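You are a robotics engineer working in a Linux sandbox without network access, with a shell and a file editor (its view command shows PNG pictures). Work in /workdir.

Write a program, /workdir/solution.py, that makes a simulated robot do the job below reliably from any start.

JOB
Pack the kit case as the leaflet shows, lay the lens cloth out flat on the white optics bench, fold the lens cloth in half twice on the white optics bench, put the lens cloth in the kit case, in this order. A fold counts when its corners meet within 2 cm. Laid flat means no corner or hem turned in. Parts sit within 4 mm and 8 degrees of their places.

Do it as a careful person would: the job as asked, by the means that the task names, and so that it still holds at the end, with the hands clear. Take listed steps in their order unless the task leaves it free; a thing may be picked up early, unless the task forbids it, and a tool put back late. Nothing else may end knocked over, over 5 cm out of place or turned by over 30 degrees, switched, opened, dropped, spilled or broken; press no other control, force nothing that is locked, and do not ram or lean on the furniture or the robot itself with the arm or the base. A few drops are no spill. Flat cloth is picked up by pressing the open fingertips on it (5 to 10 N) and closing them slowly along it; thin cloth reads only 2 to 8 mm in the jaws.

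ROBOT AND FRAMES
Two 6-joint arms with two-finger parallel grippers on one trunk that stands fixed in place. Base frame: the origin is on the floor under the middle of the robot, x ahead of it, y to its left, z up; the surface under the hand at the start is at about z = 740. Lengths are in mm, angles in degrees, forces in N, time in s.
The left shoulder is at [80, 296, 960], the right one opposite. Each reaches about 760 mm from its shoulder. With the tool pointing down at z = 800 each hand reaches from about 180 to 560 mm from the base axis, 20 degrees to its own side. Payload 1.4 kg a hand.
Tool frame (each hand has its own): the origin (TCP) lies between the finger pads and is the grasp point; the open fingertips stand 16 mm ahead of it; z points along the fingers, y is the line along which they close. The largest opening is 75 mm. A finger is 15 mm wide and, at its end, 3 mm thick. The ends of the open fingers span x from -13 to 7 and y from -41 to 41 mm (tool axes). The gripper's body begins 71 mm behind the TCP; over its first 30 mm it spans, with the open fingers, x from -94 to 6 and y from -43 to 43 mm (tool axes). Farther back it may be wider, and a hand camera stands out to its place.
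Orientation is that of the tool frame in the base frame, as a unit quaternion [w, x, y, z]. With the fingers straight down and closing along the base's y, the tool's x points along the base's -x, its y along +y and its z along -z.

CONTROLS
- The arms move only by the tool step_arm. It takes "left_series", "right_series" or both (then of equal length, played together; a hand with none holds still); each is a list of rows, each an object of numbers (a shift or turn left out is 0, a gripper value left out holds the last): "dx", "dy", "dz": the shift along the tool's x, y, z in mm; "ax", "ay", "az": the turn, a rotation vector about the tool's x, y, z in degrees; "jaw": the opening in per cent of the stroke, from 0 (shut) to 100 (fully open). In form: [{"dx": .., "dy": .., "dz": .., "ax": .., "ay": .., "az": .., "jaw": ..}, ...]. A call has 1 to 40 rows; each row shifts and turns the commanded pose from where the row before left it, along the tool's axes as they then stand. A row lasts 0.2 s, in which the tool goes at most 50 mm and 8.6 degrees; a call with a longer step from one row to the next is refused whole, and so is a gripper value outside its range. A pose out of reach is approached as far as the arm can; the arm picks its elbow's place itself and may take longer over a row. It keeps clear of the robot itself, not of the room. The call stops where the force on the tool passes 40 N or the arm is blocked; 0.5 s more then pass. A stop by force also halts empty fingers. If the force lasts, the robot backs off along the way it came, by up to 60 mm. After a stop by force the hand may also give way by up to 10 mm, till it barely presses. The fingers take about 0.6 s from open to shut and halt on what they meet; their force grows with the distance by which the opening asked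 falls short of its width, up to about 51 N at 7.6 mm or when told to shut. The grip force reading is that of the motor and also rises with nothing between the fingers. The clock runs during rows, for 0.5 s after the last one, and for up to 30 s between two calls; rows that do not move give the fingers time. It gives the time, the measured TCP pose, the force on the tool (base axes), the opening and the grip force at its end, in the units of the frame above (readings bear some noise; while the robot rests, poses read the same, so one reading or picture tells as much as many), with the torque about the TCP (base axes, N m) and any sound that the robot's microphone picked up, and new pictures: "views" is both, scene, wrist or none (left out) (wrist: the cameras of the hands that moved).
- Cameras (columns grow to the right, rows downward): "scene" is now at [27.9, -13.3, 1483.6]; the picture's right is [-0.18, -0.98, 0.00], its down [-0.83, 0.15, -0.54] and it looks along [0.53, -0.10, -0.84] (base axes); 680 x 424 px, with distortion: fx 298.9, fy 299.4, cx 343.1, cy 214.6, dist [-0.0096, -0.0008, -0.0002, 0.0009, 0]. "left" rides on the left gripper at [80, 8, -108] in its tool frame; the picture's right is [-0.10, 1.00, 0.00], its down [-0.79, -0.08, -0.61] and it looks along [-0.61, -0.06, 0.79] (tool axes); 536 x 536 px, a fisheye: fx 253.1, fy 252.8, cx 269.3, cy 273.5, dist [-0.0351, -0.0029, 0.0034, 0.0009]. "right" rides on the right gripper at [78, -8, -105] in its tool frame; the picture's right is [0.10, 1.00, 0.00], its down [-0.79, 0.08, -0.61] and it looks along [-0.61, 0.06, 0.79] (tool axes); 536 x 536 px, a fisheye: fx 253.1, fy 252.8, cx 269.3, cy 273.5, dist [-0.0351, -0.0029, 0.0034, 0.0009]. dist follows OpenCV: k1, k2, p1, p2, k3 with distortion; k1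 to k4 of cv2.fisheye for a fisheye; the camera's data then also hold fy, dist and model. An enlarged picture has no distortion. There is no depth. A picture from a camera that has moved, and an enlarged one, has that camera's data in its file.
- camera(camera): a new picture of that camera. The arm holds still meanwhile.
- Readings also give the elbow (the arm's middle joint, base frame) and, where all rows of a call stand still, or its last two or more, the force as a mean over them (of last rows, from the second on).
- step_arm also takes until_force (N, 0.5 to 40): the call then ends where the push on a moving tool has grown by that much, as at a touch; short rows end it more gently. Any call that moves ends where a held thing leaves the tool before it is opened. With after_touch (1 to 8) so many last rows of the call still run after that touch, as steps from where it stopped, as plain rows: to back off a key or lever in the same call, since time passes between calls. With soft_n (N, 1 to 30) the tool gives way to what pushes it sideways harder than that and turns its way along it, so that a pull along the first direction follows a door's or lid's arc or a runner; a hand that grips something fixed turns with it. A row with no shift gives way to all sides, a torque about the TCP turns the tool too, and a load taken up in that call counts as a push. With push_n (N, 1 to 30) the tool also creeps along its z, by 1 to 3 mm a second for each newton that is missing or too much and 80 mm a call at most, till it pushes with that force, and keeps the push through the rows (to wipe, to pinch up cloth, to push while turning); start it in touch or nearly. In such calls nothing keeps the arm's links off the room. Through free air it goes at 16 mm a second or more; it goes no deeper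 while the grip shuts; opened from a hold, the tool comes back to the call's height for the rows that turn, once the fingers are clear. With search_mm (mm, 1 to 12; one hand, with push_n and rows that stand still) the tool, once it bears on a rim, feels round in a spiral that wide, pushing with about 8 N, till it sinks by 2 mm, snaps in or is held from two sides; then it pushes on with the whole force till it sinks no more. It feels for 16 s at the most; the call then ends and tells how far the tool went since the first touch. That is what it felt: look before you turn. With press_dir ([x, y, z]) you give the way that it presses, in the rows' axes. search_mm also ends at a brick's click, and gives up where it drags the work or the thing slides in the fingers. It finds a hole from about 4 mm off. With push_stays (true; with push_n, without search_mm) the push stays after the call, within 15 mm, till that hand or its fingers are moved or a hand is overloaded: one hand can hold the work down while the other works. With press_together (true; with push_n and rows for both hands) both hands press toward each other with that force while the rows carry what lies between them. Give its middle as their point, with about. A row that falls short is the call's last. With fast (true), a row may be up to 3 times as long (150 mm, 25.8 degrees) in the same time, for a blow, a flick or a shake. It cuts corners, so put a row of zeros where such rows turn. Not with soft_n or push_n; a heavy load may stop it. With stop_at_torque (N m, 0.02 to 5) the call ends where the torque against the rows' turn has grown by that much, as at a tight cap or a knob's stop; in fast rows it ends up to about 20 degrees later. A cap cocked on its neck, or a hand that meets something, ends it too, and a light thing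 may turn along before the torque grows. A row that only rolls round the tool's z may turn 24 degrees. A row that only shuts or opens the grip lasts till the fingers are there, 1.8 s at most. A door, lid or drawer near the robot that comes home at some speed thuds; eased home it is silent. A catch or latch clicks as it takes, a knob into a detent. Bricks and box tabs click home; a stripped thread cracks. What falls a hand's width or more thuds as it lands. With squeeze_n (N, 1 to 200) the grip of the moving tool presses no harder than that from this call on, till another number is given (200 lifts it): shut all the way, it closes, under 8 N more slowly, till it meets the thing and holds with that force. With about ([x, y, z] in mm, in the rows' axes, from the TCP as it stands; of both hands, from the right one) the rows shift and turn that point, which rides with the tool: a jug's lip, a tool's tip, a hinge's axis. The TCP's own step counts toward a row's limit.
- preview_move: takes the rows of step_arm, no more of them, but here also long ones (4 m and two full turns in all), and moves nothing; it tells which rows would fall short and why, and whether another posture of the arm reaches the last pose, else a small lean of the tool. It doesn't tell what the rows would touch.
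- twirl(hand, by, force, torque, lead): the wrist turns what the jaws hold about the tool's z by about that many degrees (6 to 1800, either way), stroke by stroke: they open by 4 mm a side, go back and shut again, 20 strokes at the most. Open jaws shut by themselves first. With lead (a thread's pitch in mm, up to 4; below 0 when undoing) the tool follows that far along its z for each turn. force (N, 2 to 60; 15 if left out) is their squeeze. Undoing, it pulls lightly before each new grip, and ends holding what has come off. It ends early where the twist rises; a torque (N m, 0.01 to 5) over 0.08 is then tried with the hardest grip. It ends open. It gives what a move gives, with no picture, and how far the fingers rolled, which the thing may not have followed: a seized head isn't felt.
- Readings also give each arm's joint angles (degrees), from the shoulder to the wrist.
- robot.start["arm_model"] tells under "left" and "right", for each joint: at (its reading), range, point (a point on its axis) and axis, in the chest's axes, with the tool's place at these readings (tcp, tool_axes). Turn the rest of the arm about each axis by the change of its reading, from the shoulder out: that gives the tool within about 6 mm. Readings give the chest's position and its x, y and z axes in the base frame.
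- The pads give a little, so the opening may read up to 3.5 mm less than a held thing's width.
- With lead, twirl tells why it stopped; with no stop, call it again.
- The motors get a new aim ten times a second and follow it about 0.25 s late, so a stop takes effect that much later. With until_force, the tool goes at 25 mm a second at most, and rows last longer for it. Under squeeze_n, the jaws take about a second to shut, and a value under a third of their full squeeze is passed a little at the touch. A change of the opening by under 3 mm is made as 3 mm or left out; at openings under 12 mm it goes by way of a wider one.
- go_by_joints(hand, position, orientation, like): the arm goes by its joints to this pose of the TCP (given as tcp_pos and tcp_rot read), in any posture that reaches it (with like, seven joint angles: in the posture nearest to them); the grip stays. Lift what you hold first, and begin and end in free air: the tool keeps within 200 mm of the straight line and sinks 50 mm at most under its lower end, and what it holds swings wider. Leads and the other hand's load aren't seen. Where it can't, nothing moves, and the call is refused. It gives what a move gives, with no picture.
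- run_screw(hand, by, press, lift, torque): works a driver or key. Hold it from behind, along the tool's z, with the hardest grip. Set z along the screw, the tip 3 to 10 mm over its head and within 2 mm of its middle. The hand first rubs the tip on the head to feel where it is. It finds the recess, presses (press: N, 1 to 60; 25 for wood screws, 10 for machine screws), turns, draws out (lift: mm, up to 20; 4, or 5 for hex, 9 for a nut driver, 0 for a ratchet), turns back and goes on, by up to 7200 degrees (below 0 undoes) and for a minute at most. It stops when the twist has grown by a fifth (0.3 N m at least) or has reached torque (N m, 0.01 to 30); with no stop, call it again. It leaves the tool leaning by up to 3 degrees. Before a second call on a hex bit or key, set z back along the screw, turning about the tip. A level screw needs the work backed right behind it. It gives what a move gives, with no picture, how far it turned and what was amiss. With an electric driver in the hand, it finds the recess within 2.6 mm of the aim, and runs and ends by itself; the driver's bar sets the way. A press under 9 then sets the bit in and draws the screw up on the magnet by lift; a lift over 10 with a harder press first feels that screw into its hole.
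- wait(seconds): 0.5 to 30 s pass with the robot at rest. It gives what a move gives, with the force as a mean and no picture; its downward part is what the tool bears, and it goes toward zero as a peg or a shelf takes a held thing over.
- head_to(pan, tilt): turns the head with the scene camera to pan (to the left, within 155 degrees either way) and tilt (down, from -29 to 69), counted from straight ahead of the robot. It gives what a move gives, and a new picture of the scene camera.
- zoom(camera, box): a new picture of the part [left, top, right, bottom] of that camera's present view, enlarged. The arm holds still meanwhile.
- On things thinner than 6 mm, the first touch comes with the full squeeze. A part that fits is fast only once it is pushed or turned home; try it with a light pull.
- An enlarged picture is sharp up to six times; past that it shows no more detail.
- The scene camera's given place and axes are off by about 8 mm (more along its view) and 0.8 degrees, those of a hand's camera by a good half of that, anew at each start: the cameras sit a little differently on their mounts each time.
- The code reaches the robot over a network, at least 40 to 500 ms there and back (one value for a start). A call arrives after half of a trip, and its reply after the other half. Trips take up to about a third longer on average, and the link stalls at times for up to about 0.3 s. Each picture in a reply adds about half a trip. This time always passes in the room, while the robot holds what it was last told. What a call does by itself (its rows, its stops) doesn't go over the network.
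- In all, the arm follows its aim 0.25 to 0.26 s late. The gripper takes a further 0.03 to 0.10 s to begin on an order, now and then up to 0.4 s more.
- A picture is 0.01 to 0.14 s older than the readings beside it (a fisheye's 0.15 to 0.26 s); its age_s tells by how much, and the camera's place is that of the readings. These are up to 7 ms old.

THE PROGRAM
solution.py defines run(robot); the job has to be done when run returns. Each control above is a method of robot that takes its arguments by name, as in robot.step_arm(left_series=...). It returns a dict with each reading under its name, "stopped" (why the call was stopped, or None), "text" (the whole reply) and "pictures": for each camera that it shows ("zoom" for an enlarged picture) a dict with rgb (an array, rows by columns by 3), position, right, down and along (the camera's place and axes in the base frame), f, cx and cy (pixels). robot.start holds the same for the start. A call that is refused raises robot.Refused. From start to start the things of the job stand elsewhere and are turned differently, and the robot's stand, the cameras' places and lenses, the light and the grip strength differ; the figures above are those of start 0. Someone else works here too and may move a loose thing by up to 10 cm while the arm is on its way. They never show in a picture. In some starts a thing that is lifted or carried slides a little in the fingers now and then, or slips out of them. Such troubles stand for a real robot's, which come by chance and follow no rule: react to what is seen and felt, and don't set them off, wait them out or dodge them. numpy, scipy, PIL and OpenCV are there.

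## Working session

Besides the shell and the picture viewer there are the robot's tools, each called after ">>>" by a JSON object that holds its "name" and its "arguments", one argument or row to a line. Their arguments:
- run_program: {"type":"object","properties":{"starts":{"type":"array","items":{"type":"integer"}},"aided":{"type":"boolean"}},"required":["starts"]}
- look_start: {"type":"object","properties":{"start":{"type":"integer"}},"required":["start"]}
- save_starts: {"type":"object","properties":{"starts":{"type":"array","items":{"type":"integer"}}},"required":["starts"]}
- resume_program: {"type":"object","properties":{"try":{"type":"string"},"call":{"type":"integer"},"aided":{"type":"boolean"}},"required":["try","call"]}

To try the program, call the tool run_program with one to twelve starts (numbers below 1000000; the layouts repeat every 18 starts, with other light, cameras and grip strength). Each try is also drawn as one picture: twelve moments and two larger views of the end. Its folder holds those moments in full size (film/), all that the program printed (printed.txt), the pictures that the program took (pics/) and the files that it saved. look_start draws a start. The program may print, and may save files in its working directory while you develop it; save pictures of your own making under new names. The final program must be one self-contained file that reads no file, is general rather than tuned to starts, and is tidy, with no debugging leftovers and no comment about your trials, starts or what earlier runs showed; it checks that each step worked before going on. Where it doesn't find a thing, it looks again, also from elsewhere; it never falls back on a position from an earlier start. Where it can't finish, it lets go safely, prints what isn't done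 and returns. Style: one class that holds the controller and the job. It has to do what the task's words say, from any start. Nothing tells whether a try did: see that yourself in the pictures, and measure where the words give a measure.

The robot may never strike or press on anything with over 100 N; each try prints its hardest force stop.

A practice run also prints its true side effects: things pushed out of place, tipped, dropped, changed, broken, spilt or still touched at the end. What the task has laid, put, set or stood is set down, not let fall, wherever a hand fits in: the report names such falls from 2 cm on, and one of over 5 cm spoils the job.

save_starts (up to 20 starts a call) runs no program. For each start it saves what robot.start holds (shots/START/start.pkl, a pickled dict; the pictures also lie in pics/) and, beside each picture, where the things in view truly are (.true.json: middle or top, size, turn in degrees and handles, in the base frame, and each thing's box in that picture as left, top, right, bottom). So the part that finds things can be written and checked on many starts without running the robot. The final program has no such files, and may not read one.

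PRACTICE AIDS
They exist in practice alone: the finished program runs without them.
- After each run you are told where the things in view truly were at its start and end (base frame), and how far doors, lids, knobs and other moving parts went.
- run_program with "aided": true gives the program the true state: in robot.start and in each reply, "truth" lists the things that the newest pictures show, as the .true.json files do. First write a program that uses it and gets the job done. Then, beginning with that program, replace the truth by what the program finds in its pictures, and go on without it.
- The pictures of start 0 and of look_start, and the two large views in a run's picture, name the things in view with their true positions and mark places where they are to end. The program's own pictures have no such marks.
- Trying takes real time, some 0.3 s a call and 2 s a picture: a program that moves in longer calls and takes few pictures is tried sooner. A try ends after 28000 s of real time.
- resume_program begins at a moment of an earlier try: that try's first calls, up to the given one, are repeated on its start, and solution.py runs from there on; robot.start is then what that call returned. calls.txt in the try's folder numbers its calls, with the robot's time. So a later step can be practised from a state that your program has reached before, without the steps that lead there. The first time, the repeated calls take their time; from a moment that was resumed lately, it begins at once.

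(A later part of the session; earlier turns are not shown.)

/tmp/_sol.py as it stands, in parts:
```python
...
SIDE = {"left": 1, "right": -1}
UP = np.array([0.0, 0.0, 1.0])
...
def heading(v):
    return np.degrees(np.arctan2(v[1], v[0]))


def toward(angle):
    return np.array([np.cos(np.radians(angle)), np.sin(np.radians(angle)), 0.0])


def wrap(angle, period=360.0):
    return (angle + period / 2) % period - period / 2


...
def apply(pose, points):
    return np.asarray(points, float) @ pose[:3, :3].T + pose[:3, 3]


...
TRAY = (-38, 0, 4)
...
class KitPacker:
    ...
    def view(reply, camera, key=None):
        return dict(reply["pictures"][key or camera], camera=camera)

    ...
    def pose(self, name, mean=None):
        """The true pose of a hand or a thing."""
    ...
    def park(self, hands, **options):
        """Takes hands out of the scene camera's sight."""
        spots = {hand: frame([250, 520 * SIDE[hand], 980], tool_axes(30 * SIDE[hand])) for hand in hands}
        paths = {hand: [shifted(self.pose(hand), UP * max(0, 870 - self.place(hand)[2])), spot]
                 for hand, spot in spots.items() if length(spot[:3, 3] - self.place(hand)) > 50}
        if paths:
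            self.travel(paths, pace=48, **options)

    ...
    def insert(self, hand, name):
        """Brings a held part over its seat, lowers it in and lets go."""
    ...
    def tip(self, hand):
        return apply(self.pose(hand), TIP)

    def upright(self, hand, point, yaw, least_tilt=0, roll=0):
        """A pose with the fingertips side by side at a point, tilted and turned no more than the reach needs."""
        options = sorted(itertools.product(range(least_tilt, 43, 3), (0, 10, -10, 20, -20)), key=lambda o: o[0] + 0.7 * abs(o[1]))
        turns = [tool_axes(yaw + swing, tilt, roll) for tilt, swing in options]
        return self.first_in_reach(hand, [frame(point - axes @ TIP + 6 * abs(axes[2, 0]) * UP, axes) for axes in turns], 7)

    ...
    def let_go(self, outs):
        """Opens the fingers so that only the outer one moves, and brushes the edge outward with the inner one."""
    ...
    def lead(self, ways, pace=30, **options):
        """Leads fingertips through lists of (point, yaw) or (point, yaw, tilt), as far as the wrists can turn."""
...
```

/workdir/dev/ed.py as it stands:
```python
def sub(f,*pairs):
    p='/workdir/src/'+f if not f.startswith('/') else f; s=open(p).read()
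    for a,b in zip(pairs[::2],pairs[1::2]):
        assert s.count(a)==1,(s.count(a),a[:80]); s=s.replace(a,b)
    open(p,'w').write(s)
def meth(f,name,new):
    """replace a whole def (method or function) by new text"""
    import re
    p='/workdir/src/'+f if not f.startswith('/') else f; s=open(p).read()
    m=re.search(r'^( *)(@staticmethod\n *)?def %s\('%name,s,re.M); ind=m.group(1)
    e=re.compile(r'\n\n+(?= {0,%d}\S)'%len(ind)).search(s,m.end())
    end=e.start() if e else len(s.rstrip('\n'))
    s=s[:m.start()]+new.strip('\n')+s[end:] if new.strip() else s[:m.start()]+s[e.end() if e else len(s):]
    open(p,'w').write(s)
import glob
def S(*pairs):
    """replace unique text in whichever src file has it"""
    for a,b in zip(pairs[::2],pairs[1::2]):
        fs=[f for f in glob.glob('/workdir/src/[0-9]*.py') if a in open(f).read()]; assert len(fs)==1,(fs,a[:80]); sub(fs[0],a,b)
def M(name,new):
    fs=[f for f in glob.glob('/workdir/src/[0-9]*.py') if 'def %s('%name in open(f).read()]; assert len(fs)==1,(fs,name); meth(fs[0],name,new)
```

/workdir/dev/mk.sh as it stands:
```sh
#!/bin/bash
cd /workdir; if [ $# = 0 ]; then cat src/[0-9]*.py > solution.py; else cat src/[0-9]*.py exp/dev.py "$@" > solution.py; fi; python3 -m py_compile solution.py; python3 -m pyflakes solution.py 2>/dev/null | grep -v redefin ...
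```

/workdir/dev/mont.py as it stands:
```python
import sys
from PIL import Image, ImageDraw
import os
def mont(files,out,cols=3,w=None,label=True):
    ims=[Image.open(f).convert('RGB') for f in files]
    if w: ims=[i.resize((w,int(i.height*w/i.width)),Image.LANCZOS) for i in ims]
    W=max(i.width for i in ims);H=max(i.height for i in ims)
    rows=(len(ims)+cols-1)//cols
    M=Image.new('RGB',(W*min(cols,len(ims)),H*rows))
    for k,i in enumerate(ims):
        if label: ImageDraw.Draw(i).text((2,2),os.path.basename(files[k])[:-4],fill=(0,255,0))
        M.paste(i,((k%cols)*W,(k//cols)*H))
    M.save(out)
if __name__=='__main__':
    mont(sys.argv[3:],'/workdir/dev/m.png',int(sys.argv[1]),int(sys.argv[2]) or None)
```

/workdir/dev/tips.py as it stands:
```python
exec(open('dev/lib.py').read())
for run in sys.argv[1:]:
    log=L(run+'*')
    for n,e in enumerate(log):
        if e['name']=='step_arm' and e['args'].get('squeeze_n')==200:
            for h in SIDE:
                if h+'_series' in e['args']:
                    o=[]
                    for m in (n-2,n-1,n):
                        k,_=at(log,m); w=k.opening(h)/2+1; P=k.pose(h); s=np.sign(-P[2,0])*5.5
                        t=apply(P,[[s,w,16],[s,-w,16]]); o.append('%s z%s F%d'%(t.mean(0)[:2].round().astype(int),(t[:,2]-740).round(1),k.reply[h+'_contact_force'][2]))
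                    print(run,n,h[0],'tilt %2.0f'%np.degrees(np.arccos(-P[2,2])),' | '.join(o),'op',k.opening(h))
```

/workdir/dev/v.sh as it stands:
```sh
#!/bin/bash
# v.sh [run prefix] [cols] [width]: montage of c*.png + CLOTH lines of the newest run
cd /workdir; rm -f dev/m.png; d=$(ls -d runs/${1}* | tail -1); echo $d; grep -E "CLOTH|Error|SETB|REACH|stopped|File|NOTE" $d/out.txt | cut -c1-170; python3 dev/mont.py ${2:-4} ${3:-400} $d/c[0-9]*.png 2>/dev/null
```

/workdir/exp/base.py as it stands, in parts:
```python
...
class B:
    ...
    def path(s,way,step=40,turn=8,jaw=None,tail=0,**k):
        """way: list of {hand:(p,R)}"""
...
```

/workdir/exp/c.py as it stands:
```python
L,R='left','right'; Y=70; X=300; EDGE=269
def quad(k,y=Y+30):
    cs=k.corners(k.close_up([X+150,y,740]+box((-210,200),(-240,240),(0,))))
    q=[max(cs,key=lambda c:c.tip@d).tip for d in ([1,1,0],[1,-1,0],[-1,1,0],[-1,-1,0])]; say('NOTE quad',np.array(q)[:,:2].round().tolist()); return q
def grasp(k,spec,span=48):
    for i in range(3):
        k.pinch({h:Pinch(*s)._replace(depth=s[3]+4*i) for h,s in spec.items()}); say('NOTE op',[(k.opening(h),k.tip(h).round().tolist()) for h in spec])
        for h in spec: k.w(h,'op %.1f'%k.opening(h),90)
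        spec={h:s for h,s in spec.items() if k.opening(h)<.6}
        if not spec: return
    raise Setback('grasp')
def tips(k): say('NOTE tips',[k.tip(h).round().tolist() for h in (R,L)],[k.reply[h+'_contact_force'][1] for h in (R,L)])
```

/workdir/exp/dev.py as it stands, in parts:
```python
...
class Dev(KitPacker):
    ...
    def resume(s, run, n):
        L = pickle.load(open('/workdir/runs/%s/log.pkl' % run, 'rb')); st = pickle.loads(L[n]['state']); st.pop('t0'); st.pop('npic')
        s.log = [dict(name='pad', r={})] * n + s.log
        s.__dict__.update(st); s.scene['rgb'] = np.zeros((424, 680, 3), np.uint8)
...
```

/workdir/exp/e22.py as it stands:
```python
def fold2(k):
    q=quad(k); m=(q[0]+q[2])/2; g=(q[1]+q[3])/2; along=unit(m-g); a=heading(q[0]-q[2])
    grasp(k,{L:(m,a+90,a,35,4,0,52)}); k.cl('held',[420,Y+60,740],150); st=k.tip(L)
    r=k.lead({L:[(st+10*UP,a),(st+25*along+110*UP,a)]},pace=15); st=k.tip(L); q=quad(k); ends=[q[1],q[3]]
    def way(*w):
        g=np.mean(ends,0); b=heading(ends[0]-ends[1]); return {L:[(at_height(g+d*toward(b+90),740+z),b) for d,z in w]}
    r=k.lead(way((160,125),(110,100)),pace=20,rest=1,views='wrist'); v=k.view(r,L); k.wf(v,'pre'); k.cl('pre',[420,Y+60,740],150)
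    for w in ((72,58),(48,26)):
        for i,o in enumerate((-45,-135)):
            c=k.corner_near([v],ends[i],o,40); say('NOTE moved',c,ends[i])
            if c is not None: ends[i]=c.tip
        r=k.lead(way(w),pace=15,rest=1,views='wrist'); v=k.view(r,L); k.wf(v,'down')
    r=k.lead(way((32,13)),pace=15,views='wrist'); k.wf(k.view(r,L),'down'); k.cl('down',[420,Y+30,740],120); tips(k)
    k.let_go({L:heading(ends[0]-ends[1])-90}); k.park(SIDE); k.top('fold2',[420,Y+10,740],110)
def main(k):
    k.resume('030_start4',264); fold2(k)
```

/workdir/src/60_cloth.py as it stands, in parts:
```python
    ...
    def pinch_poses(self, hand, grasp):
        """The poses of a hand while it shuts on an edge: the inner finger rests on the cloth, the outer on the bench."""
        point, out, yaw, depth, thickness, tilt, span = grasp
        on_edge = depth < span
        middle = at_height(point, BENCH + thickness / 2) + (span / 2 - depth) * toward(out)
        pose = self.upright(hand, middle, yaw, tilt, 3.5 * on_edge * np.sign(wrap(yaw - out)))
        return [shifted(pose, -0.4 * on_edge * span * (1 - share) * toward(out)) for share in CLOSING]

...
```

View /workdir/dev/m.png

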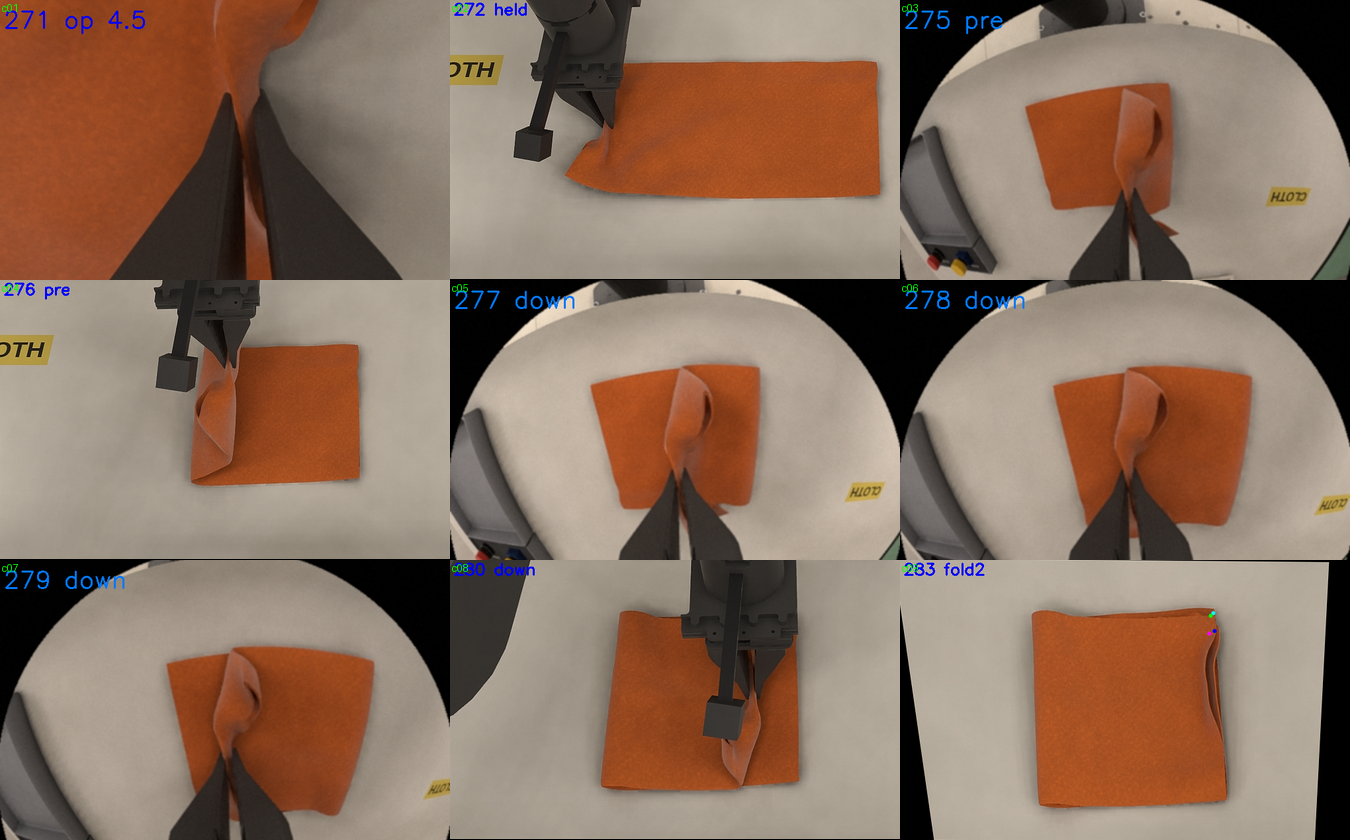

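```bash
cd /workdir
cat > exp/e25.py <<'E'
def stow(k):
    q=quad(k); m=(q[1]+q[3])/2; a=heading(q[1]-q[3])
    grasp(k,{R:(m,a-90,a,38,8,0,56)}); k.cl('held',[420,Y,740],120); st=k.tip(R)
    T=apply(k.pose('case'),TRAY); b=heading(k.pose('case')[:3,0]); side=toward(b+90)
    k.lead({R:[(st+12*UP,a),(st-20*side+120*UP,a),(st-30*side+185*UP,b),(T+60*side+180*UP,b)]},pace=20,rest=2); k.cl('over',T+60*UP,130)
    r=k.lead({R:[(T+60*side+125*UP,b),(T+30*side+85*UP,b)]},pace=12,views='wrist'); k.wf(k.view(r,R),'touch')
    r=k.lead({R:[(T-15*side+30*UP,b),(T-35*side+10*UP,b)]},pace=12,views='wrist'); k.wf(k.view(r,R),'down')
    k.let_go({R:b-90}); k.park(SIDE); k.top('stowed',T,125)
def main(k):
    k.resume('037_start4',283); stow(k)
E
dev/mk.sh exp/c.py exp/e25.py
```

```text
(no output)
```

>>> {"name": "resume_program", "arguments": {
  "try": "037_start4",
  "call": 283,
  "aided": true
}}

```text
start 4: the program ran to its end; ended at 550 s after 15 calls; force stops 0; side effects: none; picture: runs/038_start4/film.png
truly, at the start (base frame, mm): vision camera middle [477.0, -101.0, 765.0], turned 147.0 degrees; camera lens middle [536.0, 35.0, 765.0], turned -97.0 degrees; dust cap middle [482.0, 60.0, 748.0], turned -76.0 degrees; lens cap middle [574.0, -24.0, 748.0], turned 88.0 degrees; lens cloth middle [486.0, 295.0, 760.0], its own corners [[434.0, 344.0, 741.0], [494.0, 303.0, 741.0], [594.0, 205.0, 741.0], [458.0, 271.0, 774.0]], 19% lying open; white optics bench top [555.0, 70.0, 740.0], turned -90.0 degrees; kit case top [410.0, -255.0, 744.0], turned -90.0 degrees; kit case middle [448.0, -255.0, 757.0], turned -90.0 degrees
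truly, at the end (base frame, mm): vision camera middle [559.0, -207.0, 769.0], turned 89.0 degrees; camera lens middle [557.0, -313.0, 769.0], turned -128.0 degrees; dust cap middle [559.0, -207.0, 798.0], turned -106.0 degrees; lens cap middle [558.0, -313.0, 797.0], turned 53.0 degrees; lens cloth middle [404.0, -241.0, 754.0], its own corners [[482.0, -307.0, 761.0], [501.0, -181.0, 747.0], [479.0, -304.0, 745.0], [476.0, -300.0, 747.0]], 29% lying open; white optics bench top [555.0, 70.0, 740.0], turned -90.0 degrees; kit case top [412.0, -258.0, 744.0], turned -91.0 degrees; kit case middle [450.0, -258.0, 757.0], turned -91.0 degrees
```

```bash
cd /workdir; dev/v.sh '' 3 450
```

```text
runs/038_start4
NOTE quad [[489.0, 153.0], [495.0, 5.0], [335.0, 148.0], [341.0, -0.0]]
NOTE op [(3.0, [417.0, 28.0, 744.0])]
CLOTH 291 held [[475, 22, 766], [476, 11, 744], [478, 10, 750], [464, 15, 750]] 0.24 776.00 sides [25.  6. 15. 21.] 
CLOTH 293 over [[486, -205, 945], [521, -183, 778], [485, -229, 928], [478, -219, 933]] 0.16 949.00 sides [172. 161.  13.  20.] 
CLOTH 298 stowed [[492, -319, 761], [511, -193, 747], [489, -316, 745], [486, -312, 747]] 0.29 782.00 sides [128. 125.   5.  17.] 
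```

View /workdir/dev/m.png

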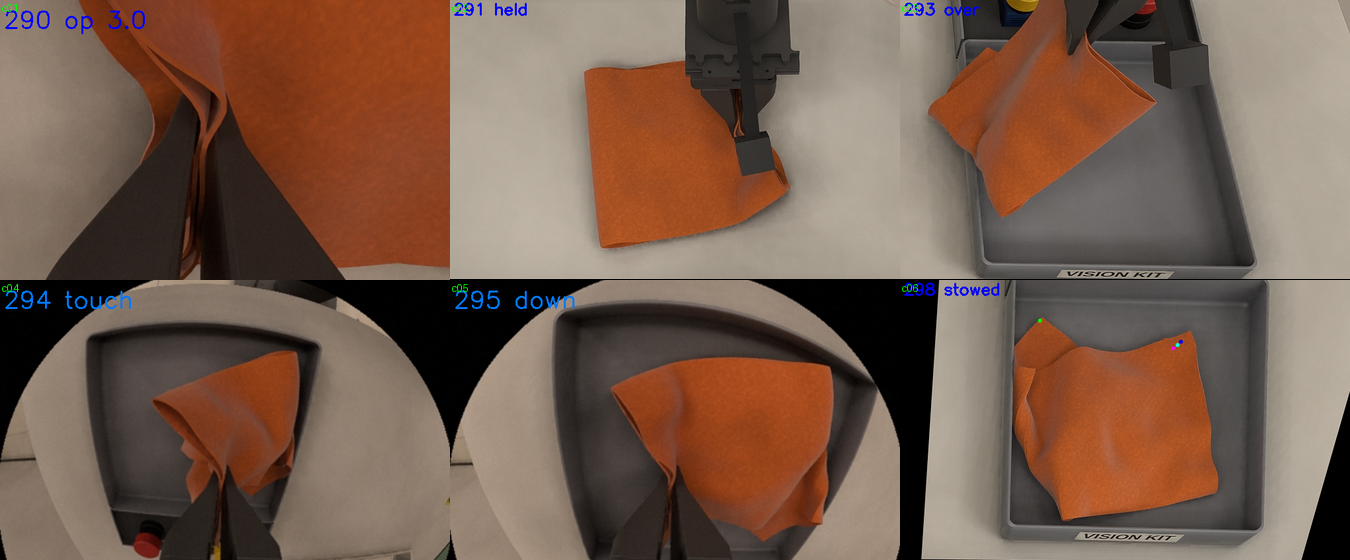

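```bash
cd /workdir
python3 - <<'E'
import sys; sys.path.insert(0,'dev')
from ed import *
S('''        pose = self.upright(hand, middle, yaw, tilt, 3.5 * on_edge * np.sign(wrap(yaw - out)))''','''        roll = np.degrees((thickness + 0.5) / depth) * on_edge * np.sign(wrap(yaw - out))
        pose = self.upright(hand, middle, yaw, tilt, roll)''','BENCH + thickness / 2)','BENCH + thickness * span / depth / 2)')
sub('/workdir/exp/e25.py','38,8,0,56','40,8,0,54')
E
dev/mk.sh exp/c.py exp/e25.py
```

```text
(no output)
```

>>> {"name": "resume_program", "arguments": {
  "try": "037_start4",
  "call": 283,
  "aided": true
}}

```text
start 4: the program ran to its end; ended at 549 s after 15 calls; force stops 0; side effects: none; picture: runs/039_start4/film.png
truly, at the start (base frame, mm): vision camera middle [477.0, -101.0, 765.0], turned 147.0 degrees; camera lens middle [536.0, 35.0, 765.0], turned -97.0 degrees; dust cap middle [482.0, 60.0, 748.0], turned -76.0 degrees; lens cap middle [574.0, -24.0, 748.0], turned 88.0 degrees; lens cloth middle [486.0, 295.0, 760.0], its own corners [[434.0, 344.0, 741.0], [494.0, 303.0, 741.0], [594.0, 205.0, 741.0], [458.0, 271.0, 774.0]], 19% lying open; white optics bench top [555.0, 70.0, 740.0], turned -90.0 degrees; kit case top [410.0, -255.0, 744.0], turned -90.0 degrees; kit case middle [448.0, -255.0, 757.0], turned -90.0 degrees
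truly, at the end (base frame, mm): vision camera middle [559.0, -207.0, 769.0], turned 89.0 degrees; camera lens middle [557.0, -313.0, 769.0], turned -128.0 degrees; dust cap middle [559.0, -207.0, 798.0], turned -106.0 degrees; lens cap middle [558.0, -313.0, 797.0], turned 53.0 degrees; lens cloth middle [416.0, -221.0, 755.0], its own corners [[478.0, -298.0, 756.0], [515.0, -140.0, 777.0], [486.0, -298.0, 745.0], [471.0, -300.0, 746.0]], 32% lying open; white optics bench top [555.0, 70.0, 740.0], turned -90.0 degrees; kit case top [412.0, -258.0, 744.0], turned -91.0 degrees; kit case middle [450.0, -258.0, 757.0], turned -91.0 degrees
```

```bash
cd /workdir; dev/v.sh '' 3 450; python3 dev/tips.py 039 2>&1 | tail -3
```

```text
runs/039_start4
NOTE quad [[489.0, 153.0], [495.0, 5.0], [335.0, 148.0], [341.0, -0.0]]
NOTE op [(3.0, [419.0, 32.0, 752.0])]
CLOTH 291 held [[471, 16, 760], [479, 15, 743], [482, 13, 745], [467, 17, 747]] 0.25 772.00 sides [19.  4. 16. 14.] 
CLOTH 293 over [[485, -203, 939], [533, -153, 767], [482, -245, 907], [482, -214, 927]] 0.17 941.00 sides [185. 175.  37.  17.] 
CLOTH 298 stowed [[488, -310, 756], [525, -152, 777], [496, -310, 745], [481, -312, 746]] 0.32 790.00 sides [164. 164.  15.  12.] 
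039 289 r tilt 12 [412  17] z[12.7  1. ] F1 | [414  13] z[10.6 -0.7] F6 | [425  33] z[12.4 11.4] F1 op 3.0
```

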